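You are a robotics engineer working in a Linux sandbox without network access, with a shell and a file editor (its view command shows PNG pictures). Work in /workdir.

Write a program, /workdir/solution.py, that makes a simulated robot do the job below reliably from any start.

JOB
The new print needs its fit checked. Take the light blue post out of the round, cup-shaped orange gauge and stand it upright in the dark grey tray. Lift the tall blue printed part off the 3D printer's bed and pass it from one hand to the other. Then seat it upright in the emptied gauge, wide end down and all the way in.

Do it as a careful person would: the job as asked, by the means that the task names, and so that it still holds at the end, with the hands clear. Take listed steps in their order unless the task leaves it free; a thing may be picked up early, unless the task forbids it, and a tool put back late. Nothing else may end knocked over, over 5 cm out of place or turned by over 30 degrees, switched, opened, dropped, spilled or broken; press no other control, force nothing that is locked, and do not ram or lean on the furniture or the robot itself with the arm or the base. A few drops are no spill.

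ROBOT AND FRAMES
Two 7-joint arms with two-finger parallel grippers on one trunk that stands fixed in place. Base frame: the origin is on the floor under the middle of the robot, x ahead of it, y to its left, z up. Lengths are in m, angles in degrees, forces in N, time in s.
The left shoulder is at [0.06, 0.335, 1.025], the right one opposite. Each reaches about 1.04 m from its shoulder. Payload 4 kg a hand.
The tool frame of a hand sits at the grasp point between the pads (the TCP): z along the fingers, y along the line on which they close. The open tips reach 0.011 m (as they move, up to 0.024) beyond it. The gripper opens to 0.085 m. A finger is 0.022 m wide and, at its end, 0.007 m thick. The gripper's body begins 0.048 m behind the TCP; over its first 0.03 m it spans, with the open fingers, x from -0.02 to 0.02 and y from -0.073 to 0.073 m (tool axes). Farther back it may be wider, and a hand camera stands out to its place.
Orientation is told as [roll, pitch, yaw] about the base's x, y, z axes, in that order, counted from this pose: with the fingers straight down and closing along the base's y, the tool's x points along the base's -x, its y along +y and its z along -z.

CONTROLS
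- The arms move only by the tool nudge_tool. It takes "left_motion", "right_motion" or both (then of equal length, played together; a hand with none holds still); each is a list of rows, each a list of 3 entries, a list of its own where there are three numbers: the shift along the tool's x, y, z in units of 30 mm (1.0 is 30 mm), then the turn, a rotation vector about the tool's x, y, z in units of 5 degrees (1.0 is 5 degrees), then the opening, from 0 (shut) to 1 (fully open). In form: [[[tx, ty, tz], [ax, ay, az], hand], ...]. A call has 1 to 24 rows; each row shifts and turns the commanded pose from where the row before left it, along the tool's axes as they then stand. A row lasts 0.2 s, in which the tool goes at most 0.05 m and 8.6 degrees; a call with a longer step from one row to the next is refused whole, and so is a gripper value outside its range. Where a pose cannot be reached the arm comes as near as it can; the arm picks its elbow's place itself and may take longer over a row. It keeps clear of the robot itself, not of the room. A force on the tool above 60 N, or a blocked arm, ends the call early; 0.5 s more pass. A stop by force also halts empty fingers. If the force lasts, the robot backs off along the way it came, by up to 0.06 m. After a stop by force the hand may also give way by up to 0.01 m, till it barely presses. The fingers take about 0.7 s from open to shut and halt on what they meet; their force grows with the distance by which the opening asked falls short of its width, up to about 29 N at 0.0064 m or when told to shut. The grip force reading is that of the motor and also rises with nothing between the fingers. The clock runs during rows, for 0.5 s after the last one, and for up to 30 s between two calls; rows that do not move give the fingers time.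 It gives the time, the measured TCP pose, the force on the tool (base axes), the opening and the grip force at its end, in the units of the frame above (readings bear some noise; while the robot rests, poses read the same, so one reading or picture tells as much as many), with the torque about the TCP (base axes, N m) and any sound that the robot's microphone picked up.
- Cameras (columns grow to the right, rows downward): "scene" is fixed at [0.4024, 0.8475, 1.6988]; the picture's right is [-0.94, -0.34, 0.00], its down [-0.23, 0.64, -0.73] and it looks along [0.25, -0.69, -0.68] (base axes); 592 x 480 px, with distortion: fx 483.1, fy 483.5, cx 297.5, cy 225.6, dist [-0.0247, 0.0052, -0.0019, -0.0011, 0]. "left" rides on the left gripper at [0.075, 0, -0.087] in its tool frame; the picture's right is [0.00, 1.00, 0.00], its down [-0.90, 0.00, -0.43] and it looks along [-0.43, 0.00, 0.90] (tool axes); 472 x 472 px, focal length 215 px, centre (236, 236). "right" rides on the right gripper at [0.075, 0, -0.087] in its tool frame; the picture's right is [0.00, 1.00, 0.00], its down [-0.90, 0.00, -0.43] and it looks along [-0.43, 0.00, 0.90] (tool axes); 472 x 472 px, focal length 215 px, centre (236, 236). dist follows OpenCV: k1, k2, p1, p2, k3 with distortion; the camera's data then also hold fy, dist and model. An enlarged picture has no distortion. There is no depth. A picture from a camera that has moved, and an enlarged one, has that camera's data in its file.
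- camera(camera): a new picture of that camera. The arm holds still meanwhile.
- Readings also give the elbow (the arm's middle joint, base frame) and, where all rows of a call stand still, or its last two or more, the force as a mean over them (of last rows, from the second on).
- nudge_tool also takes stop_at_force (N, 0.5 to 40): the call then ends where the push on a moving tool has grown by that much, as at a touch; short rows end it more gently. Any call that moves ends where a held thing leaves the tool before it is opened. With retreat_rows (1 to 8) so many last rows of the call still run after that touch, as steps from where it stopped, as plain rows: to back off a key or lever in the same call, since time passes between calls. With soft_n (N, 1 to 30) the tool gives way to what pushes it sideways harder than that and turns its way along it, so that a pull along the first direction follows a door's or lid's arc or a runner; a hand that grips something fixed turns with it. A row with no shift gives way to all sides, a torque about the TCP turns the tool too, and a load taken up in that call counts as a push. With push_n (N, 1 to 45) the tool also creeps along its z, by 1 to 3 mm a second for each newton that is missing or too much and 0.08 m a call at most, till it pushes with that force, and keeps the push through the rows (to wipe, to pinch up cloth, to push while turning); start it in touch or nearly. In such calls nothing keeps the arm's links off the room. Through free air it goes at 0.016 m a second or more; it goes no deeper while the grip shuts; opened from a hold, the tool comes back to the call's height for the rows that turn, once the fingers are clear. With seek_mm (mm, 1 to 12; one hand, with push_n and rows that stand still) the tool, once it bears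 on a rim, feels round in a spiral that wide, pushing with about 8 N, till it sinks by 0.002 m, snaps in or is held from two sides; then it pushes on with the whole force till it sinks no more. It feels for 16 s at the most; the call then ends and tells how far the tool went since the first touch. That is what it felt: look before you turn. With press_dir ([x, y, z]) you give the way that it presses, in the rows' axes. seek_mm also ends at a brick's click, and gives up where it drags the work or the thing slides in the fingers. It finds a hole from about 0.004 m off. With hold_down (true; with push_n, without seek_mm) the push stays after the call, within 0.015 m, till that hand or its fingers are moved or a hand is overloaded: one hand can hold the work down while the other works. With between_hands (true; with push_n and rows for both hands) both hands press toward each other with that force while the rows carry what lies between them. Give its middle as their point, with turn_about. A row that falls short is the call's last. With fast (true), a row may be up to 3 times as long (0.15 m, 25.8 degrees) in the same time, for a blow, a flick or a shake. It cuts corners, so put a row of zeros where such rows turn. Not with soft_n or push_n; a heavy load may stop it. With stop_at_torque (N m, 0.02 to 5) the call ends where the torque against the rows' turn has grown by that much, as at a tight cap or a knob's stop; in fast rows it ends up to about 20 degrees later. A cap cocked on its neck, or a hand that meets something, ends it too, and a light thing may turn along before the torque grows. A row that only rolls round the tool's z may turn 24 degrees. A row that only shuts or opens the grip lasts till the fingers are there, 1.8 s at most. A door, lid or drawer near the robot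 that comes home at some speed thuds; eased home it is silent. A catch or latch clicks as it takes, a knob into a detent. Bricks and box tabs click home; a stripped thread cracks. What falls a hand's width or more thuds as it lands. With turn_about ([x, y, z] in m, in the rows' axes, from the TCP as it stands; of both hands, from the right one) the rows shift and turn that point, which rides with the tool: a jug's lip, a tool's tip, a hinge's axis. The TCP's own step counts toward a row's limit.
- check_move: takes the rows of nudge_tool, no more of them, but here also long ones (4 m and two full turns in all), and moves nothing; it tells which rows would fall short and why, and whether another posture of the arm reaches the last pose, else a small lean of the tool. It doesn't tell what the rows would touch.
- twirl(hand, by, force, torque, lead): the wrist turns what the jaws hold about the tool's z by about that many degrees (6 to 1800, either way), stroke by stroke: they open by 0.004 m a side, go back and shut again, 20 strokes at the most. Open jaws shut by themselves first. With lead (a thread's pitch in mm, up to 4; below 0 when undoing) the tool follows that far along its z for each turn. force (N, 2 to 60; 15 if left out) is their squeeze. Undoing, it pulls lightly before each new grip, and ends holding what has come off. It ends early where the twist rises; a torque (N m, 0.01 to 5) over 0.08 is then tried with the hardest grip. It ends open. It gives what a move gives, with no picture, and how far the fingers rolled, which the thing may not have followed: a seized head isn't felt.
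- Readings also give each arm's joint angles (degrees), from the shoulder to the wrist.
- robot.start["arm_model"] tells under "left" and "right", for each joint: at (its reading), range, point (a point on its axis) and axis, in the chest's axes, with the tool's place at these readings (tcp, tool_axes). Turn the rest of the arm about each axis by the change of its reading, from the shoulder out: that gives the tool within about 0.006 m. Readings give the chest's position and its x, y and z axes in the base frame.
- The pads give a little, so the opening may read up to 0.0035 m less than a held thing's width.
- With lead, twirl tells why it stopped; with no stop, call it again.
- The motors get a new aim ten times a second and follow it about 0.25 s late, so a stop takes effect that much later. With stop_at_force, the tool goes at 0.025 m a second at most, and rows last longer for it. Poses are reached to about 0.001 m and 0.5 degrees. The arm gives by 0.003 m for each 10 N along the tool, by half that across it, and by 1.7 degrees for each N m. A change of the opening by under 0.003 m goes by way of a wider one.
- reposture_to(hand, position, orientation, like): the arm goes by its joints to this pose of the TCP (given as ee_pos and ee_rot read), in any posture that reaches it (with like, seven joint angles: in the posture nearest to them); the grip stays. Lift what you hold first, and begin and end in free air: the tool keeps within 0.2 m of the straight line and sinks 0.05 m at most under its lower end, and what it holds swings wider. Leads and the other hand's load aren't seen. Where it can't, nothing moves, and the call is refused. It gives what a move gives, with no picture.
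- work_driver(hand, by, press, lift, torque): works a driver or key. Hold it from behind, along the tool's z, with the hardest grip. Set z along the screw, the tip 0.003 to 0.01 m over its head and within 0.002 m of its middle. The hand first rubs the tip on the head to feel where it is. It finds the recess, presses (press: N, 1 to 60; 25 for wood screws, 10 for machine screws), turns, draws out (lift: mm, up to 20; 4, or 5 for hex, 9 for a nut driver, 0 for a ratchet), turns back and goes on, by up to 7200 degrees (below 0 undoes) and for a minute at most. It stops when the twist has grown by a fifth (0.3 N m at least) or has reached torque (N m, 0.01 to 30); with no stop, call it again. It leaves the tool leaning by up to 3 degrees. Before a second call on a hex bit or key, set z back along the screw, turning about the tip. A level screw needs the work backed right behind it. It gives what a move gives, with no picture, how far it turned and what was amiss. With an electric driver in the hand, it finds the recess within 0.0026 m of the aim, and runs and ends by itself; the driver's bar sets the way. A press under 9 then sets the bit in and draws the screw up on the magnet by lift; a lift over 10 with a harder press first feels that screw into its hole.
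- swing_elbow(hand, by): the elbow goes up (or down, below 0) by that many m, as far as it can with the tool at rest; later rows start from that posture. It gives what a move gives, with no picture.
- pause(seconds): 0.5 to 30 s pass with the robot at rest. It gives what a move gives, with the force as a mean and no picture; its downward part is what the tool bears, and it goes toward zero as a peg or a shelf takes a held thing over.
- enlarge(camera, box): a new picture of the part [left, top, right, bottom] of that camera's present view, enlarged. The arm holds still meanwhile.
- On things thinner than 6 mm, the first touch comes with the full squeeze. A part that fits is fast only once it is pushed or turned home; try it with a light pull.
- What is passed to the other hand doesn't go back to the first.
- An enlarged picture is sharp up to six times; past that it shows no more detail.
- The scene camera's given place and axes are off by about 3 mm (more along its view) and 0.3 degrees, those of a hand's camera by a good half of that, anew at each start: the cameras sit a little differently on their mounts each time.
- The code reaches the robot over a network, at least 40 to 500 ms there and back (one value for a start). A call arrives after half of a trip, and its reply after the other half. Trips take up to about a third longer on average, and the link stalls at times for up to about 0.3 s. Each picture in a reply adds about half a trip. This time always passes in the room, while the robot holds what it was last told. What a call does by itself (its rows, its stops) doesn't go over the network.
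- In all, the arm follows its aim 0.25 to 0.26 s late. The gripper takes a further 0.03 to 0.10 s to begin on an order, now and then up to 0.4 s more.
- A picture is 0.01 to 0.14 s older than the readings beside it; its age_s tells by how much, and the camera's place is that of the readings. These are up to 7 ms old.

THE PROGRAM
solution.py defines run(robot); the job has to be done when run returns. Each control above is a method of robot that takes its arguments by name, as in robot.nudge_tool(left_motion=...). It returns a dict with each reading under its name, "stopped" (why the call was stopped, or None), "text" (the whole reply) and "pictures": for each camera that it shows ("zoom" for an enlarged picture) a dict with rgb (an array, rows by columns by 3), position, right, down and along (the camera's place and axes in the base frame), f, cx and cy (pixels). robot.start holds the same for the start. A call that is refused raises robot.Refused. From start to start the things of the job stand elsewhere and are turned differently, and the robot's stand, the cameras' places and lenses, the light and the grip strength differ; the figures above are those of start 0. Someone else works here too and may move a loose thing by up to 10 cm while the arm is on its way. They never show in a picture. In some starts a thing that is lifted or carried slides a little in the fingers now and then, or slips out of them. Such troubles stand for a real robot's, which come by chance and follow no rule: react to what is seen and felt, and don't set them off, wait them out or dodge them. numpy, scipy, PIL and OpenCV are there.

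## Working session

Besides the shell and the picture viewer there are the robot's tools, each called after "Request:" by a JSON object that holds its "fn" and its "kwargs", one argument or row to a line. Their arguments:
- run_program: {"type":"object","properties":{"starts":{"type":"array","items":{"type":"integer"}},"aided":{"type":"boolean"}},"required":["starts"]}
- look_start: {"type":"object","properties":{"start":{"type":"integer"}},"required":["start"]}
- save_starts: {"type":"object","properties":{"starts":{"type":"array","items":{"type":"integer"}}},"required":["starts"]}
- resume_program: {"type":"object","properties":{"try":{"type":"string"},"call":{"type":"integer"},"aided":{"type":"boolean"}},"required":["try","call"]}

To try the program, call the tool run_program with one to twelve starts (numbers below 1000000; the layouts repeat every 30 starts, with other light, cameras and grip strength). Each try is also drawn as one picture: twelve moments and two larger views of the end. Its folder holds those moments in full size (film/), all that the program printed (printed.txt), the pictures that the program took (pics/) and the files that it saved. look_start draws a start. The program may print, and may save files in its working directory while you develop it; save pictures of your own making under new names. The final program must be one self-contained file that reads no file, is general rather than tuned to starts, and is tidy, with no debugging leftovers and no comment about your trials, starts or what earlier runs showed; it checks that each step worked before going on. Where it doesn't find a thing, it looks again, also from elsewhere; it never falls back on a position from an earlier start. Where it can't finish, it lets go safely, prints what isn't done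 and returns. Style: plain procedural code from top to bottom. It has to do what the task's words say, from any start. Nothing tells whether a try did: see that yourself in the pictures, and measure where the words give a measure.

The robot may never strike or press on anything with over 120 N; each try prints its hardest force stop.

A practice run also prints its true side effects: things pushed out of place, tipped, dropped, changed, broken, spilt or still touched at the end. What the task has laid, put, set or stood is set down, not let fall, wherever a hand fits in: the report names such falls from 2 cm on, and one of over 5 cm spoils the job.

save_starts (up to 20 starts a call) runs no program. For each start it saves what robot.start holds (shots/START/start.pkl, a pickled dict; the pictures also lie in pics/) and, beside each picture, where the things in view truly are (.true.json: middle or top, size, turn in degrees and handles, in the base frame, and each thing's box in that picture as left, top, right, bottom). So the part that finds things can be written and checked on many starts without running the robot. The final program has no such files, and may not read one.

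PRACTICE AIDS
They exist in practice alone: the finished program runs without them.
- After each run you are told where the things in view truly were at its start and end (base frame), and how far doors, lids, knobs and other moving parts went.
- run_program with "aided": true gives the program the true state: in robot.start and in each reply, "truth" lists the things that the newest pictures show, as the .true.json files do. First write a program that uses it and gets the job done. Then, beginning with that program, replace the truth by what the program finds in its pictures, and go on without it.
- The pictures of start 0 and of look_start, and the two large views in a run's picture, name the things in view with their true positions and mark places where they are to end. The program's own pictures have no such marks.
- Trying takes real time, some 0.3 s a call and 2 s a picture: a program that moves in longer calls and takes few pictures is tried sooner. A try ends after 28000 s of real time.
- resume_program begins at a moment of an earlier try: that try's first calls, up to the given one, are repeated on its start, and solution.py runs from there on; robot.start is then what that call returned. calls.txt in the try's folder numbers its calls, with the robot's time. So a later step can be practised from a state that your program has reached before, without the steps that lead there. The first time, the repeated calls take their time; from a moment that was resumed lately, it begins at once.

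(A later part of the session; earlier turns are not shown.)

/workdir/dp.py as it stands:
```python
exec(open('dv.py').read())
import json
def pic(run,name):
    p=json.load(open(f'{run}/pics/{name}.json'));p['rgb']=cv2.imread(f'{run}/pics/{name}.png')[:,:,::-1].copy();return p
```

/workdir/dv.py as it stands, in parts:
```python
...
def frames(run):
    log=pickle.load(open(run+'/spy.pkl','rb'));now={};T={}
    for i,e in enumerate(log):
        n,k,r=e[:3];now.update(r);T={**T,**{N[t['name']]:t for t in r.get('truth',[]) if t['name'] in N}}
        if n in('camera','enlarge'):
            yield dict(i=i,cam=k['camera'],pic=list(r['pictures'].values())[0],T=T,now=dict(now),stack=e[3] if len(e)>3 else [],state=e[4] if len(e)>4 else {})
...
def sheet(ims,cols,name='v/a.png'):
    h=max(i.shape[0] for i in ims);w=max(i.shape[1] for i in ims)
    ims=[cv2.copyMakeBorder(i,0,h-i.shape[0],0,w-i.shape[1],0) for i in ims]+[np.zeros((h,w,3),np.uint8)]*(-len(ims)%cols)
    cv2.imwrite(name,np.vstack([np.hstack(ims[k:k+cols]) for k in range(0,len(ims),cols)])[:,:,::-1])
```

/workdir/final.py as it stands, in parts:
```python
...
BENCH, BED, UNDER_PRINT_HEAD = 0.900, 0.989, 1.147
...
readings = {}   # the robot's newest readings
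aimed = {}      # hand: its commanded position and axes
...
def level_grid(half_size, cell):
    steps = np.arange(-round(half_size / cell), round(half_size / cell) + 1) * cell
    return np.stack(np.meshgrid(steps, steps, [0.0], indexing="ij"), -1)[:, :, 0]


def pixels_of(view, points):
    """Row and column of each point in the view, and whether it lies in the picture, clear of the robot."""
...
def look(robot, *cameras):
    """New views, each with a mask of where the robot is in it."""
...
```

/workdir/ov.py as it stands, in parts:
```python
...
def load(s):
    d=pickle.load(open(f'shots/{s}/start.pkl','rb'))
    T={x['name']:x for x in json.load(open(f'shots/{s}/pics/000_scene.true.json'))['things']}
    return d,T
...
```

Request:
{"fn": "run_program", "kwargs": {
  "starts": [117,201,202,203,204,205,206,207,208,209,210,211],
  "aided": true
}}

```text
start 117: the program ran to its end; ended at 176 s after 162 calls; force stops 0; side effects: none; picture: runs/025_start117/film.png
truly, at the start (base frame, m): light blue printed post middle [0.708, 0.281, 0.975], turned 45.0 degrees; finished parts tray middle [0.67, 0.493, 0.914], turned -90.0 degrees; blue printed part middle [0.917, 0.021, 1.058], turned 45.0 degrees; orange flange gauge middle [0.709, 0.281, 0.915], turned 45.0 degrees; laptop middle [0.598, -0.26, 0.91], turned 45.0 degrees
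truly, at the end (base frame, m): light blue printed post middle [0.676, 0.492, 0.973], turned 75.0 degrees; finished parts tray middle [0.67, 0.493, 0.914], turned -90.0 degrees; blue printed part middle [0.705, 0.287, 0.975], turned 10.0 degrees; orange flange gauge middle [0.706, 0.287, 0.915], turned 44.0 degrees; laptop middle [0.598, -0.26, 0.91], turned 45.0 degrees; rubber stamp middle [0.3, -0.378, 0.939], turned 45.0 degrees; near touch panel middle [0.294, 0.579, 0.919], turned 49.0 degrees
truly, parts that move: print bed slides from 0 (shut) to 170 (open) mm: 0 at the start, 0 to 0 on the way, 0 at the end; gantry cable chain slides from 0 (shut) to 85 (open) mm: 0 at the start, 0 to 0.1 on the way, 0.1 at the end; print head slides from 0 (shut) to 110 (open) mm: 0 at the start, 0 to 0 on the way, 0 at the end; left airtight box clip turns from 0 (shut) to 95 (open) degrees: 0 at the start, 0 to 0 on the way, 0 at the end; printer gantry slides from 0 (shut) to 168 (open) mm: 0 at the start, 0 to 0.1 on the way, 0.1 at the end; bed cable chain slides from 0 (shut) to 85 (open) mm: 0 at the start, 0 to 0 on the way, 0 at the end; head cable chain slides from 0 (shut) to 55 (open) mm: 0 at the start, 0 to 0 on the way, 0 at the end
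[162] The post stands in the tray and the part is seated in the gauge.

start 201: the program ran to its end; ended at 233 s after 230 calls; force stops 0; side effects: none; picture: runs/025_start201/film.png
truly, at the start (base frame, m): light blue printed post middle [0.686, 0.262, 0.975], turned 45.0 degrees; finished parts tray middle [0.781, 0.497, 0.914], turned -68.0 degrees; blue printed part middle [0.988, 0.021, 1.058], turned 45.0 degrees; orange flange gauge middle [0.687, 0.262, 0.915], turned 45.0 degrees; rubber stamp middle [0.371, -0.378, 0.939], turned 45.0 degrees; near touch panel middle [0.365, 0.579, 0.919], turned 49.0 degrees; laptop middle [0.668, -0.26, 0.91], turned 45.0 degrees
truly, at the end (base frame, m): light blue printed post middle [0.792, 0.49, 0.973], turned 73.0 degrees; finished parts tray middle [0.781, 0.497, 0.914], turned -68.0 degrees; blue printed part middle [0.672, 0.276, 0.975], turned 15.0 degrees; orange flange gauge middle [0.672, 0.275, 0.915], turned 46.0 degrees; laptop middle [0.668, -0.26, 0.91], turned 45.0 degrees; rubber stamp middle [0.371, -0.378, 0.939], turned 45.0 degrees; near touch panel middle [0.365, 0.579, 0.919], turned 49.0 degrees
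truly, parts that move: print bed slides from 0 (shut) to 170 (open) mm: 0 at the start, 0 to 0 on the way, 0 at the end; bed cable chain slides from 0 (shut) to 85 (open) mm: 0 at the start, 0 to 0 on the way, 0 at the end; gantry cable chain slides from 0 (shut) to 85 (open) mm: 0 at the start, 0 to 0.1 on the way, 0.1 at the end; left airtight box clip turns from 0 (shut) to 95 (open) degrees: 0 at the start, 0 to 0 on the way, 0 at the end; near touch panel stop button slides from 0 (shut) to 5 (open) mm: -0 at the start, -0 to -0 on the way, -0 at the end; print head slides from 0 (shut) to 110 (open) mm: 0 at the start, 0 to 0 on the way, 0 at the end; printer gantry slides from 0 (shut) to 168 (open) mm: 0 at the start, 0 to 0.1 on the way, 0.1 at the end; head cable chain slides from 0 (shut) to 55 (open) mm: 0 at the start, 0 to 0 on the way, 0 at the end
[230] The post stands in the tray and the part is seated in the gauge.

start 202: the program ran to its end; ended at 162 s after 166 calls; force stops 0; side effects: none; picture: runs/025_start202/film.png
truly, at the start (base frame, m): light blue printed post middle [0.615, 0.191, 0.975], turned 45.0 degrees; finished parts tray middle [0.859, 0.368, 0.914], turned -52.0 degrees; blue printed part middle [0.952, -0.015, 1.058], turned 45.0 degrees; orange flange gauge middle [0.615, 0.191, 0.915], turned 45.0 degrees; near touch panel middle [0.329, 0.544, 0.919], turned 49.0 degrees; laptop middle [0.633, -0.296, 0.91], turned 45.0 degrees
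truly, at the end (base frame, m): light blue printed post middle [0.859, 0.372, 0.973], turned 72.0 degrees; finished parts tray middle [0.859, 0.368, 0.914], turned -52.0 degrees; blue printed part middle [0.609, 0.197, 0.975], turned 8.0 degrees; orange flange gauge middle [0.609, 0.196, 0.915], turned 44.0 degrees; laptop middle [0.633, -0.296, 0.91], turned 45.0 degrees; near touch panel middle [0.329, 0.544, 0.919], turned 49.0 degrees; rubber stamp middle [0.336, -0.414, 0.939], turned 45.0 degrees
truly, parts that move: print bed slides from 0 (shut) to 170 (open) mm: 0 at the start, 0 to 0 on the way, 0 at the end; left airtight box clip turns from 0 (shut) to 95 (open) degrees: 0 at the start, 0 to 0 on the way, 0 at the end; gantry cable chain slides from 0 (shut) to 85 (open) mm: 0 at the start, 0 to 0.1 on the way, 0.1 at the end; bed cable chain slides from 0 (shut) to 85 (open) mm: 0 at the start, 0 to 0 on the way, 0 at the end; right airtight box clip turns from 0 (shut) to 95 (open) degrees: 0 at the start, 0 to 0 on the way, 0 at the end; print head slides from 0 (shut) to 110 (open) mm: 0 at the start, 0 to 0 on the way, 0 at the end; printer gantry slides from 0 (shut) to 168 (open) mm: 0 at the start, 0 to 0.1 on the way, 0.1 at the end; head cable chain slides from 0 (shut) to 55 (open) mm: 0 at the start, 0 to 0 on the way, 0 at the end
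[166] The post stands in the tray and the part is seated in the gauge.

start 203: the program ran to its end; ended at 148 s after 166 calls; force stops 0; side effects: none; picture: runs/025_start203/film.png
truly, at the start (base frame, m): light blue printed post middle [0.58, 0.156, 0.975], turned 45.0 degrees; finished parts tray middle [0.739, 0.347, 0.914], turned -72.0 degrees; blue printed part middle [0.952, -0.015, 1.058], turned 45.0 degrees; orange flange gauge middle [0.581, 0.156, 0.915], turned 45.0 degrees; near touch panel middle [0.329, 0.544, 0.919], turned 49.0 degrees; rubber stamp middle [0.336, -0.414, 0.939], turned 45.0 degrees; laptop middle [0.633, -0.296, 0.91], turned 45.0 degrees
truly, at the end (base frame, m): light blue printed post middle [0.74, 0.354, 0.973], turned 75.0 degrees; finished parts tray middle [0.739, 0.347, 0.914], turned -72.0 degrees; blue printed part middle [0.579, 0.161, 0.975], turned 10.0 degrees; orange flange gauge middle [0.579, 0.161, 0.915], turned 44.0 degrees; laptop middle [0.633, -0.296, 0.91], turned 45.0 degrees; near touch panel middle [0.329, 0.544, 0.919], turned 49.0 degrees; rubber stamp middle [0.336, -0.414, 0.939], turned 45.0 degrees
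truly, parts that move: left airtight box clip turns from 0 (shut) to 95 (open) degrees: 0 at the start, 0 to 0 on the way, 0 at the end; print bed slides from 0 (shut) to 170 (open) mm: 0 at the start, 0 to 0 on the way, 0 at the end; gantry cable chain slides from 0 (shut) to 85 (open) mm: 0 at the start, 0 to 0.1 on the way, 0.1 at the end; right airtight box clip turns from 0 (shut) to 95 (open) degrees: 0 at the start, 0 to 0 on the way, 0 at the end; near touch panel stop button slides from 0 (shut) to 5 (open) mm: -0 at the start, -0 to -0 on the way, -0 at the end; print head slides from 0 (shut) to 110 (open) mm: 0 at the start, 0 to 0 on the way, 0 at the end; printer gantry slides from 0 (shut) to 168 (open) mm: 0 at the start, 0 to 0.1 on the way, 0.1 at the end; head cable chain slides from 0 (shut) to 55 (open) mm: 0 at the start, 0 to 0 on the way, 0 at the end
[166] The post stands in the tray and the part is seated in the gauge.

start 204: the program ran to its end; ended at 148 s after 160 calls; force stops 0; side effects: none; picture: runs/025_start204/film.png
truly, at the start (base frame, m): light blue printed post middle [0.729, 0.261, 0.975], turned 45.0 degrees; finished parts tray middle [0.887, 0.343, 0.914], turned 62.0 degrees; blue printed part middle [0.952, -0.015, 1.058], turned 45.0 degrees; orange flange gauge middle [0.729, 0.261, 0.915], turned 45.0 degrees; rubber stamp middle [0.336, -0.414, 0.939], turned 45.0 degrees
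truly, at the end (base frame, m): light blue printed post middle [0.887, 0.357, 0.973], turned 62.0 degrees; finished parts tray middle [0.887, 0.343, 0.914], turned 62.0 degrees; blue printed part middle [0.722, 0.266, 0.975], turned 7.0 degrees; orange flange gauge middle [0.723, 0.266, 0.915], turned 45.0 degrees; laptop middle [0.633, -0.296, 0.91], turned 45.0 degrees; near touch panel middle [0.329, 0.544, 0.919], turned 49.0 degrees; rubber stamp middle [0.336, -0.414, 0.939], turned 45.0 degrees
truly, parts that move: print bed slides from 0 (shut) to 170 (open) mm: 0 at the start, 0 to 0 on the way, 0 at the end; gantry cable chain slides from 0 (shut) to 85 (open) mm: 0 at the start, 0 to 0.1 on the way, 0.1 at the end; bed cable chain slides from 0 (shut) to 85 (open) mm: 0 at the start, 0 to 0 on the way, 0 at the end; left airtight box clip turns from 0 (shut) to 95 (open) degrees: 0 at the start, 0 to 0 on the way, 0 at the end; print head slides from 0 (shut) to 110 (open) mm: 0 at the start, 0 to 0 on the way, 0 at the end; printer gantry slides from 0 (shut) to 168 (open) mm: 0 at the start, 0 to 0.1 on the way, 0.1 at the end; head cable chain slides from 0 (shut) to 55 (open) mm: 0 at the start, 0 to 0 on the way, 0 at the end
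[160] The post stands in the tray and the part is seated in the gauge.

start 205: the program ran to its end; ended at 163 s after 168 calls; force stops 0; side effects: none; picture: runs/025_start205/film.png
truly, at the start (base frame, m): light blue printed post middle [0.564, 0.281, 0.975], turned 45.0 degrees; finished parts tray middle [0.842, 0.581, 0.914], turned 56.0 degrees; blue printed part middle [0.882, 0.056, 1.058], turned 45.0 degrees; orange flange gauge middle [0.564, 0.281, 0.915], turned 45.0 degrees; laptop middle [0.562, -0.225, 0.91], turned 45.0 degrees; rubber stamp middle [0.265, -0.343, 0.939], turned 45.0 degrees; laptop lid middle [0.715, -0.378, 1.026], turned to 128.1 degrees (shut 0.0, open 135.0)
truly, at the end (base frame, m): light blue printed post middle [0.831, 0.573, 0.973], turned 78.0 degrees; finished parts tray middle [0.842, 0.581, 0.914], turned 56.0 degrees; blue printed part middle [0.559, 0.285, 0.975], turned 16.0 degrees; orange flange gauge middle [0.559, 0.285, 0.915], turned 44.0 degrees; laptop middle [0.562, -0.225, 0.91], turned 45.0 degrees; rubber stamp middle [0.265, -0.343, 0.939], turned 45.0 degrees; laptop lid middle [0.715, -0.378, 1.026], turned to 128.1 degrees (shut 0.0, open 135.0); job card middle [0.375, -0.431, 0.901], turned 135.0 degrees
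truly, parts that move: laptop lid turns from 0 (shut) to 135 (open) degrees: 128.1 at the start, 128.1 to 128.1 on the way, 128.1 at the end; print bed slides from 0 (shut) to 170 (open) mm: 0 at the start, 0 to 0 on the way, 0 at the end; bed cable chain slides from 0 (shut) to 85 (open) mm: 0 at the start, 0 to 0 on the way, 0 at the end; gantry cable chain slides from 0 (shut) to 85 (open) mm: 0 at the start, 0 to 0.1 on the way, 0.1 at the end; left airtight box clip turns from 0 (shut) to 95 (open) degrees: 0 at the start, 0 to 0 on the way, 0 at the end; print head slides from 0 (shut) to 110 (open) mm: 0 at the start, 0 to 0 on the way, 0 at the end; printer gantry slides from 0 (shut) to 168 (open) mm: 0 at the start, 0 to 0.1 on the way, 0.1 at the end; head cable chain slides from 0 (shut) to 55 (open) mm: 0 at the start, 0 to 0 on the way, 0 at the end
[168] The post stands in the tray and the part is seated in the gauge.

start 206: the program ran to its end; ended at 157 s after 164 calls; force stops 0; side effects: none; picture: runs/025_start206/film.png
truly, at the start (base frame, m): light blue printed post middle [0.614, 0.261, 0.975], turned 45.0 degrees; finished parts tray middle [0.698, 0.504, 0.914], turned -154.0 degrees; blue printed part middle [0.917, 0.021, 1.058], turned 45.0 degrees; orange flange gauge middle [0.615, 0.261, 0.915], turned 45.0 degrees; near touch panel middle [0.294, 0.579, 0.919], turned 49.0 degrees; laptop middle [0.598, -0.26, 0.91], turned 45.0 degrees
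truly, at the end (base frame, m): light blue printed post middle [0.696, 0.509, 0.973], turned 78.0 degrees; finished parts tray middle [0.698, 0.504, 0.914], turned -154.0 degrees; blue printed part middle [0.608, 0.266, 0.975], turned 15.0 degrees; orange flange gauge middle [0.608, 0.266, 0.915], turned 45.0 degrees; laptop middle [0.598, -0.26, 0.91], turned 45.0 degrees; rubber stamp middle [0.3, -0.378, 0.939], turned 45.0 degrees; near touch panel middle [0.294, 0.579, 0.919], turned 49.0 degrees
truly, parts that move: print bed slides from 0 (shut) to 170 (open) mm: 0 at the start, 0 to 0 on the way, 0 at the end; bed cable chain slides from 0 (shut) to 85 (open) mm: 0 at the start, 0 to 0 on the way, 0 at the end; gantry cable chain slides from 0 (shut) to 85 (open) mm: 0 at the start, 0 to 0.1 on the way, 0.1 at the end; left airtight box clip turns from 0 (shut) to 95 (open) degrees: 0 at the start, 0 to 0 on the way, 0 at the end; near touch panel stop button slides from 0 (shut) to 5 (open) mm: -0 at the start, -0 to -0 on the way, -0 at the end; print head slides from 0 (shut) to 110 (open) mm: 0 at the start, 0 to 0 on the way, 0 at the end; printer gantry slides from 0 (shut) to 168 (open) mm: 0 at the start, 0 to 0.1 on the way, 0.1 at the end; head cable chain slides from 0 (shut) to 55 (open) mm: 0 at the start, 0 to 0 on the way, 0 at the end
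[164] The post stands in the tray and the part is seated in the gauge.

start 207: the program ran to its end; ended at 172 s after 160 calls; force stops 0; side effects: none; picture: runs/025_start207/film.png
truly, at the start (base frame, m): light blue printed post middle [0.708, 0.281, 0.975], turned 45.0 degrees; finished parts tray middle [0.67, 0.493, 0.914], turned -90.0 degrees; blue printed part middle [0.917, 0.021, 1.058], turned 45.0 degrees; orange flange gauge middle [0.709, 0.281, 0.915], turned 45.0 degrees; laptop middle [0.598, -0.26, 0.91], turned 45.0 degrees; near touch panel middle [0.294, 0.579, 0.919], turned 49.0 degrees
truly, at the end (base frame, m): light blue printed post middle [0.669, 0.494, 0.973], turned 74.0 degrees; finished parts tray middle [0.67, 0.493, 0.914], turned -90.0 degrees; blue printed part middle [0.701, 0.287, 0.975], turned 10.0 degrees; orange flange gauge middle [0.701, 0.287, 0.915], turned 44.0 degrees; laptop middle [0.598, -0.26, 0.91], turned 45.0 degrees; rubber stamp middle [0.3, -0.378, 0.939], turned 45.0 degrees; near touch panel middle [0.294, 0.579, 0.919], turned 49.0 degrees
truly, parts that move: print bed slides from 0 (shut) to 170 (open) mm: 0 at the start, 0 to 0 on the way, 0 at the end; gantry cable chain slides from 0 (shut) to 85 (open) mm: 0 at the start, 0 to 0.1 on the way, 0.1 at the end; bed cable chain slides from 0 (shut) to 85 (open) mm: 0 at the start, 0 to 0 on the way, 0 at the end; print head slides from 0 (shut) to 110 (open) mm: 0 at the start, 0 to 0 on the way, 0 at the end; left airtight box clip turns from 0 (shut) to 95 (open) degrees: 0 at the start, 0 to 0 on the way, 0 at the end; near touch panel stop button slides from 0 (shut) to 5 (open) mm: -0 at the start, -0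 to -0 on the way, -0 at the end; printer gantry slides from 0 (shut) to 168 (open) mm: 0 at the start, 0 to 0.1 on the way, 0.1 at the end; head cable chain slides from 0 (shut) to 55 (open) mm: 0 at the start, 0 to 0 on the way, 0 at the end
[160] The post stands in the tray and the part is seated in the gauge.

start 208: the program ran to its end; ended at 166 s after 166 calls; force stops 0; side effects: none; picture: runs/025_start208/film.png
truly, at the start (base frame, m): light blue printed post middle [0.607, 0.182, 0.975], turned 45.0 degrees; finished parts tray middle [0.673, 0.353, 0.914], turned 124.0 degrees; blue printed part middle [0.952, -0.015, 1.058], turned 45.0 degrees; orange flange gauge middle [0.607, 0.182, 0.915], turned 45.0 degrees; near touch panel middle [0.329, 0.544, 0.919], turned 49.0 degrees; rubber stamp middle [0.336, -0.414, 0.939], turned 45.0 degrees; laptop middle [0.633, -0.296, 0.91], turned 45.0 degrees
truly, at the end (base frame, m): light blue printed post middle [0.675, 0.352, 0.973], turned 72.0 degrees; finished parts tray middle [0.673, 0.353, 0.914], turned 124.0 degrees; blue printed part middle [0.6, 0.188, 0.975], turned 16.0 degrees; orange flange gauge middle [0.6, 0.188, 0.915], turned 44.0 degrees; laptop middle [0.633, -0.296, 0.91], turned 45.0 degrees; near touch panel middle [0.329, 0.544, 0.919], turned 49.0 degrees; rubber stamp middle [0.336, -0.414, 0.939], turned 45.0 degrees
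truly, parts that move: print bed slides from 0 (shut) to 170 (open) mm: 0 at the start, 0 to 0 on the way, 0 at the end; left airtight box clip turns from 0 (shut) to 95 (open) degrees: 0 at the start, 0 to 0 on the way, 0 at the end; near touch panel stop button slides from 0 (shut) to 5 (open) mm: -0 at the start, -0 to -0 on the way, -0 at the end; gantry cable chain slides from 0 (shut) to 85 (open) mm: 0 at the start, 0 to 0.1 on the way, 0.1 at the end; print head slides from 0 (shut) to 110 (open) mm: 0 at the start, 0 to 0 on the way, 0 at the end; printer gantry slides from 0 (shut) to 168 (open) mm: 0 at the start, 0 to 0.1 on the way, 0.1 at the end; bed cable chain slides from 0 (shut) to 85 (open) mm: 0 at the start, 0 to 0 on the way, 0 at the end; head cable chain slides from 0 (shut) to 55 (open) mm: 0 at the start, 0 to 0 on the way, 0 at the end
[166] The post stands in the tray and the part is seated in the gauge.

start 209: the program ran to its end; ended at 218 s after 166 calls; force stops 0; side effects: none; picture: runs/025_start209/film.png
truly, at the start (base frame, m): light blue printed post middle [0.682, 0.328, 0.975], turned 45.0 degrees; finished parts tray middle [0.796, 0.575, 0.914], turned -16.0 degrees; blue printed part middle [0.952, 0.056, 1.058], turned 45.0 degrees; orange flange gauge middle [0.682, 0.328, 0.915], turned 45.0 degrees; near touch panel middle [0.329, 0.615, 0.919], turned 49.0 degrees; rubber stamp middle [0.336, -0.343, 0.939], turned 45.0 degrees
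truly, at the end (base frame, m): light blue printed post middle [0.798, 0.576, 0.973], turned 77.0 degrees; finished parts tray middle [0.796, 0.575, 0.914], turned -16.0 degrees; blue printed part middle [0.676, 0.332, 0.975], turned 13.0 degrees; orange flange gauge middle [0.676, 0.332, 0.915], turned 44.0 degrees; laptop middle [0.633, -0.225, 0.91], turned 45.0 degrees; rubber stamp middle [0.336, -0.343, 0.939], turned 45.0 degrees; job card middle [0.445, -0.431, 0.901], turned 135.0 degrees; near touch panel middle [0.329, 0.615, 0.919], turned 49.0 degrees
truly, parts that move: near touch panel stop button slides from 0 (shut) to 5 (open) mm: -0 at the start, -0 to -0 on the way, -0 at the end; print bed slides from 0 (shut) to 170 (open) mm: 0 at the start, 0 to 0 on the way, 0 at the end; bed cable chain slides from 0 (shut) to 85 (open) mm: 0 at the start, 0 to 0 on the way, 0 at the end; gantry cable chain slides from 0 (shut) to 85 (open) mm: 0 at the start, 0 to 0.1 on the way, 0.1 at the end; left airtight box clip turns from 0 (shut) to 95 (open) degrees: 0 at the start, 0 to 0 on the way, 0 at the end; print head slides from 0 (shut) to 110 (open) mm: 0 at the start, 0 to 0 on the way, 0 at the end; printer gantry slides from 0 (shut) to 168 (open) mm: 0 at the start, 0 to 0.2 on the way, 0.2 at the end; head cable chain slides from 0 (shut) to 55 (open) mm: 0 at the start, 0 to 0 on the way, 0 at the end
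[166] The post stands in the tray and the part is seated in the gauge.

start 210: the program ran to its end; ended at 155 s after 166 calls; force stops 0; side effects: none; picture: runs/025_start210/film.png
truly, at the start (base frame, m): light blue printed post middle [0.594, 0.241, 0.975], turned 45.0 degrees; finished parts tray middle [0.79, 0.439, 0.914], turned -8.0 degrees; blue printed part middle [0.917, 0.021, 1.058], turned 45.0 degrees; orange flange gauge middle [0.594, 0.24, 0.915], turned 45.0 degrees; near touch panel middle [0.294, 0.579, 0.919], turned 49.0 degrees; laptop middle [0.598, -0.26, 0.91], turned 45.0 degrees
truly, at the end (base frame, m): light blue printed post middle [0.793, 0.44, 0.973], turned 70.0 degrees; finished parts tray middle [0.79, 0.439, 0.914], turned -8.0 degrees; blue printed part middle [0.587, 0.243, 0.975], turned 17.0 degrees; orange flange gauge middle [0.587, 0.243, 0.915], turned 43.0 degrees; laptop middle [0.598, -0.26, 0.91], turned 45.0 degrees; rubber stamp middle [0.301, -0.378, 0.939], turned 45.0 degrees; near touch panel middle [0.294, 0.579, 0.919], turned 49.0 degrees
truly, parts that move: print bed slides from 0 (shut) to 170 (open) mm: 0 at the start, 0 to 0 on the way, 0 at the end; gantry cable chain slides from 0 (shut) to 85 (open) mm: 0 at the start, 0 to 0.1 on the way, 0.1 at the end; left airtight box clip turns from 0 (shut) to 95 (open) degrees: 0 at the start, 0 to 0 on the way, 0 at the end; bed cable chain slides from 0 (shut) to 85 (open) mm: 0 at the start, 0 to 0 on the way, 0 at the end; print head slides from 0 (shut) to 110 (open) mm: 0 at the start, 0 to 0 on the way, 0 at the end; printer gantry slides from 0 (shut) to 168 (open) mm: 0 at the start, 0 to 0.1 on the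 way, 0.1 at the end; head cable chain slides from 0 (shut) to 55 (open) mm: 0 at the start, 0 to 0 on the way, 0 at the end
[166] The post stands in the tray and the part is seated in the gauge.

start 211: the program ran to its end; ended at 283 s after 201 calls; force stops 0; side effects: none; picture: runs/025_start211/film.png
truly, at the start (base frame, m): light blue printed post middle [0.638, 0.285, 0.975], turned 45.0 degrees; finished parts tray middle [0.565, 0.422, 0.914], turned 42.0 degrees; blue printed part middle [0.917, 0.021, 1.058], turned 45.0 degrees; orange flange gauge middle [0.639, 0.285, 0.915], turned 45.0 degrees; near touch panel middle [0.294, 0.579, 0.919], turned 49.0 degrees; laptop middle [0.598, -0.26, 0.91], turned 45.0 degrees; rubber stamp middle [0.3, -0.378, 0.939], turned 45.0 degrees
truly, at the end (base frame, m): light blue printed post middle [0.713, 0.354, 0.969], turned 62.0 degrees; finished parts tray middle [0.565, 0.422, 0.914], turned 42.0 degrees; blue printed part middle [0.917, 0.021, 1.058], turned 45.0 degrees; orange flange gauge middle [0.639, 0.285, 0.915], turned 45.0 degrees; laptop middle [0.598, -0.26, 0.91], turned 45.0 degrees; rubber stamp middle [0.3, -0.378, 0.939], turned 45.0 degrees; near touch panel middle [0.294, 0.579, 0.919], turned 49.0 degrees
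truly, parts that move: print bed slides from 0 (shut) to 170 (open) mm: 0 at the start, 0 to 0 on the way, 0 at the end; gantry cable chain slides from 0 (shut) to 85 (open) mm: 0 at the start, 0 to 0 on the way, 0 at the end; bed cable chain slides from 0 (shut) to 85 (open) mm: 0 at the start, 0 to 0 on the way, 0 at the end; near touch panel stop button slides from 0 (shut) to 5 (open) mm: -0 at the start, -0 to -0 on the way, -0 at the end; left airtight box clip turns from 0 (shut) to 95 (open) degrees: 0 at the start, 0 to 0 on the way, 0 at the end; print head slides from 0 (shut) to 110 (open) mm: 0 at the start, 0 to 0 on the way, 0 at the end; printer gantry slides from 0 (shut) to 168 (open) mm: 0 at the start, 0 to 0 on the way, 0 at the end; head cable chain slides from 0 (shut) to 55 (open) mm: 0 at the start, 0 to 0 on the way, 0 at the end
[48] Trying to stand the post in the tray: the left hand has no clear way for the post
[93] Trying to stand the post in the tray: the left hand has no clear way for the post
[140] Trying to stand the post in the tray: the tray is nowhere to be seen
[188] Trying to stand the post in the tray: the tray is nowhere to be seen
[201] Not done: stand the post in the tray; pass the part from hand to hand; seat the part in the gauge; make sure that both pieces are in place
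```

```bash
cd /workdir && python3 summ.py runs/025_*; python3 - <<'EOF'
exec(open('/workdir/dp.py').read())
run='runs/025_start211';last=None;ims=[]
for f in frames(run):
    t=f['state']['places'].get('tray')
    k=None if t is None else (t[0].round(3).tolist(),t[1])
    if k!=last: print(f['i'],f['stack'],k);last=k
    if f['i'] in (11,12,13,14,15,16,17): print(f['i'],f['cam'],f['stack'])
F=list(frames(run))
G=[f for f in F if 'survey' in f['stack']][-3:]+[f for f in F if 'locate_tray' in f['stack']][:3]
print([f['i'] for f in G])
sheet([f['pic']['rgb'] for f in G],3)
EOF
```

```text
025_start117 t=166 pics=93 F=4 qmargin=17 ins=1 post[1 6] gauge moved 7 OK
      32 post slid 6 l tilt0
025_start201 t=233 pics=125 F=4 qmargin=17 ins=2 post[11  8] gauge moved 20 OK
025_start202 t=155 pics=95 F=5 qmargin=18 ins=1 post[-3  2] gauge moved 8 OK
025_start203 t=141 pics=95 F=4 qmargin=13 ins=1 post[-6  3] gauge moved 5 OK
025_start204 t=142 pics=92 F=4 qmargin=17 ins=1 post[12  7] gauge moved 8 OK
025_start205 t=154 pics=96 F=5 qmargin=16 ins=1 post[-13   5] gauge moved 6 OK
025_start206 t=150 pics=94 F=3 qmargin=17 ins=1 post[ 0 -5] gauge moved 9 OK
025_start207 t=164 pics=92 F=3 qmargin=17 ins=1 post[-1 -1] gauge moved 10 OK
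025_start208 t=157 pics=95 F=3 qmargin=17 ins=1 post[-2 -1] gauge moved 9 OK
      72 part slid 23 l tilt0
025_start209 t=206 pics=95 F=5 qmargin=17 ins=1 post[2 2] gauge moved 7 OK
025_start210 t=148 pics=95 F=5 qmargin=17 ins=1 post[3 1] gauge moved 8 OK
025_start211 t=283 pics=101 F=2 qmargin=-2 ins=0 post[  64 -150] gauge moved 0 FAIL
      48 "Trying to stand the post in the tray: the left hand has no clear way for the post"
      93 "Trying to stand the post in the tray: the left hand has no clear way for the post"
      140 "Trying to stand the post in the tray: the tray is nowhere to be seen"
      188 "Trying to stand the post in the tray: the tray is nowhere to be seen"
      201 "Not done: stand the post in the tray; pass the part from hand to hand; seat the part in the gauge; make sure t"
11 left ['survey', 'locate', 'look']
12 ['post_into_tray', 'take', 'locate_piece', 'locate', 'look'] ([0.565, 0.424, 0.9], 40)
12 scene ['post_into_tray', 'take', 'locate_piece', 'locate', 'look']
13 right ['post_into_tray', 'take', 'locate_piece', 'locate', 'look']
14 left ['post_into_tray', 'take', 'locate_piece', 'locate', 'look']
34 ['post_into_tray', 'carry', 'shift', 'check_hold', 'fit_in_hand', 'look'] ([0.545, 0.364, 0.9], 130)
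52 ['clear_hands', 'carry_aside', 'carry', 'shift', 'check_hold', 'fit_in_hand', 'look'] ([0.88, 0.069, 0.9], 15)
[9, 10, 11, 24, 25, 26]
```

View /workdir/v/a.png

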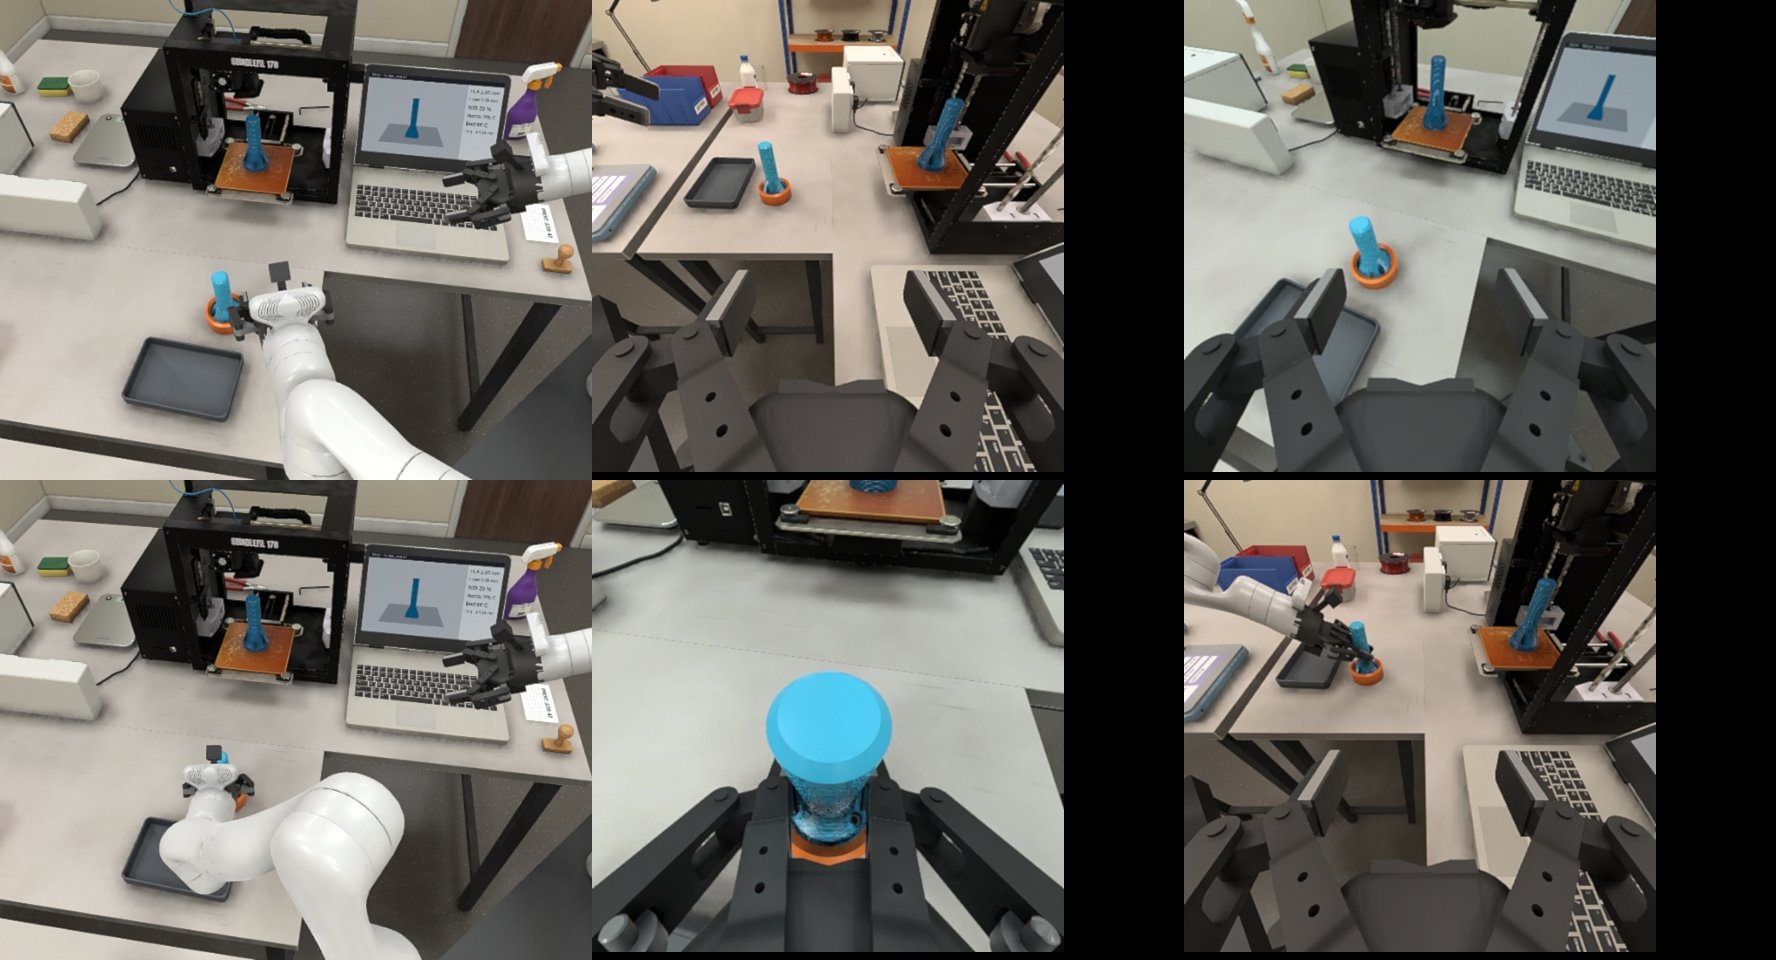

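```bash
cd /workdir && cat > tt.py <<'EOF'
exec(open('/workdir/dp.py').read())
class R:
    def __init__(s,G): s.G={f['cam']:f['pic'] for f in G}
    def camera(s,camera): return {'pictures':{camera:s.G[camera]}}
def groups(run):
    G=[]
    for f in frames(run):
        if G and (f['i']!=G[-1]['i']+1 or f['stack']!=G[-1]['stack'] or f['cam'] in [g['cam'] for g in G]): yield G;G=[]
        G.append(f)
    yield G
def views_of(G):
    for d,k in((places,'places'),(held,'held'),(aimed,'aimed'),(grip,'grip')): d.clear();d.update(G[0]['state'][k])
    readings.update(G[-1]['now']);return look(R(G),*[g['cam'] for g in G])
EOF
python3 - <<'EOF'
exec(open('/workdir/tt.py').read())
ims=[]
for G in groups('runs/025_start211'):
    if 'locate_tray' in G[0]['stack'] and G[0]['i']<50:
        V=views_of(G);print(G[0]['i'],[g['cam'] for g in G],aimed['right'][0].round(2))
        pts=np.array([.68,.28,BENCH+.014])+level_grid(.4,.004)[::-1,::-1]
        row=[]
        for v,g in zip(V,G):
            px,seen=pixels_of(v,pts);im=g['pic']['rgb'][px].copy();im[~seen]=(im[~seen]*.3+[90,0,90]).astype(np.uint8);row.append(im)
        ims.append(np.vstack(row))
sheet([cv2.resize(i,None,fx=1.5,fy=1.5) for i in ims],len(ims))
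EOF
```

```text
24 ['scene', 'left', 'right'] [ 0.45 -0.1   1.17]
29 ['scene', 'left', 'right'] [0.37 0.28 1.12]
41 ['scene', 'left', 'right'] [0.37 0.28 1.12]
46 ['scene', 'left', 'right'] [0.34 0.22 1.12]
```

View /workdir/v/a.png

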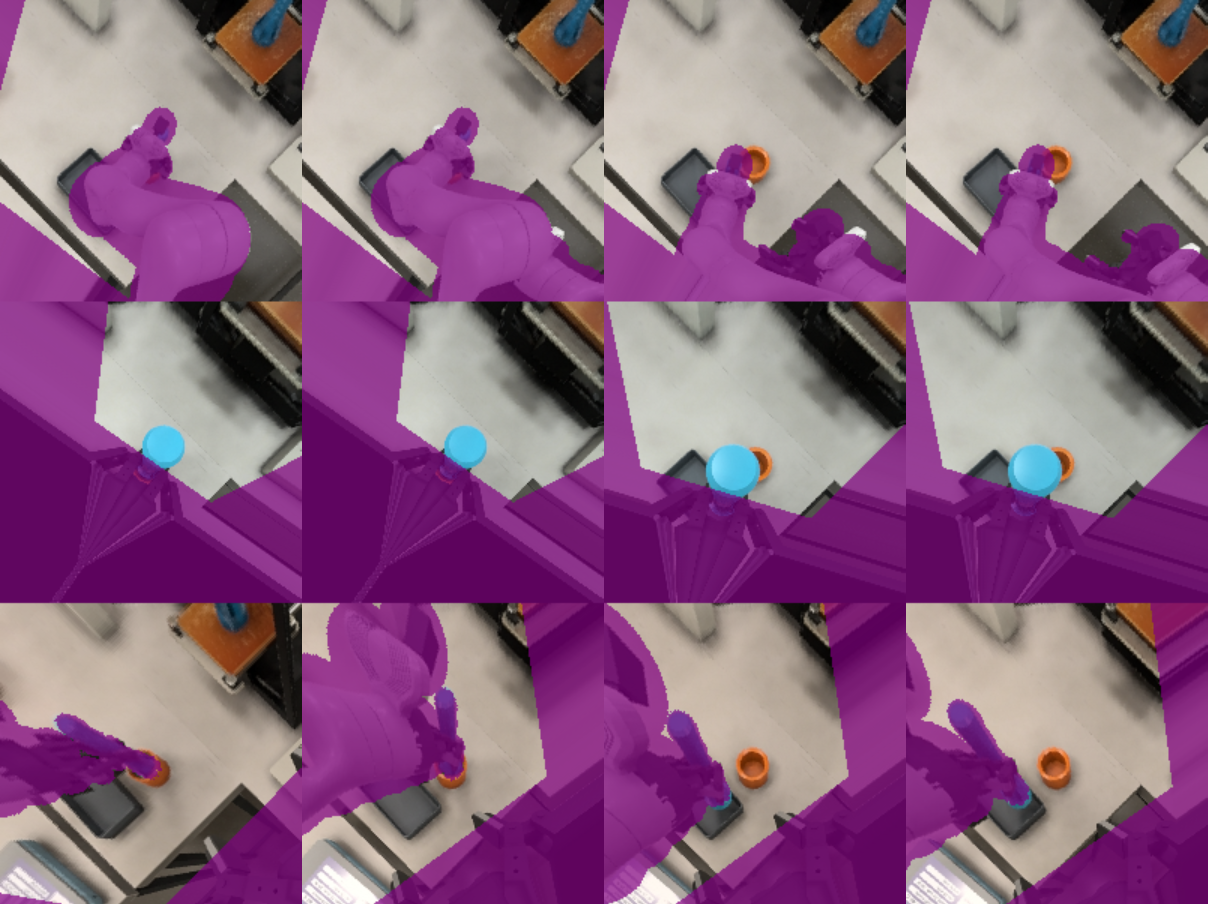

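```bash
cd /workdir && python3 - <<'EOF'
import json,glob,numpy as np
P={}
for f in glob.glob('shots/*/pics/000_scene.json')+glob.glob('runs/*/pics/000_scene.json'):
    s=int(f.split('/')[1].split('start')[-1]);P[s]=json.load(open(f))['position']
print(len(P));A=np.array(list(P.values()))
print(np.percentile(A,[0,10,50,90,100],axis=0).round(2))
print({s:np.round(p,2).tolist() for s,p in sorted(P.items()) if p[0]<.3})
EOF
cat > mktray.py <<'EOF'
exec(open('/workdir/tt.py').read())
import os
out=[]
for run in sorted(sum((glob.glob(f'runs/{k}_*') for k in sys.argv[1:]),[])):
    if not os.path.exists(run+'/spy.pkl'): continue
    seen=set()
    for G in groups(run):
        st=G[0]['stack']
        if len(G)==3 and 'tray' in G[0]['T'] and 'locate' in st and ('locate_tray' in st or 'survey' in st):
            key=tuple(np.round(np.r_[G[0]['state']['aimed']['left'][0],G[0]['state']['aimed']['right'][0]],2))+('post' in G[0]['state']['places'],)
            if key in seen: continue
            seen.add(key);V=views_of(G)
            V=[{k:(v[k].astype(np.uint8) if k in('value','saturation') else v[k]) for k in('position','f','centre','axes','value','saturation','robot')} for v in V]
            out.append(dict(run=run[5:],i=G[0]['i'],st=st,V=V,true=np.array(G[0]['T']['tray']['centre']),yaw=G[0]['T']['tray']['yaw'],gauge=np.array(G[0]['T']['gauge']['centre']),holding=bool(held)))
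pickle.dump(out,open('/tmp/tray.pkl','wb'));print(len(out))
EOF
time python3 mktray.py 015 016 021 025
```

```text
94
[[-0.1   0.45  1.56]
 [ 0.4   0.66  1.61]
 [ 0.99  0.83  1.8 ]
 [ 1.2   1.04  2.06]
 [ 1.41  1.23  2.2 ]]
{2: [0.04, 0.77, 2.05], 3: [-0.1, 1.05, 1.75], 21: [0.3, 0.81, 1.73], 24: [0.11, 0.52, 1.68], 31: [0.18, 0.79, 1.59], 33: [0.2, 0.82, 1.65], 64: [0.04, 0.52, 2.1], 211: [0.11, 0.5, 1.8]}
118
real	0m7.537s
user	0m2.846s
sys	0m2.398s
```

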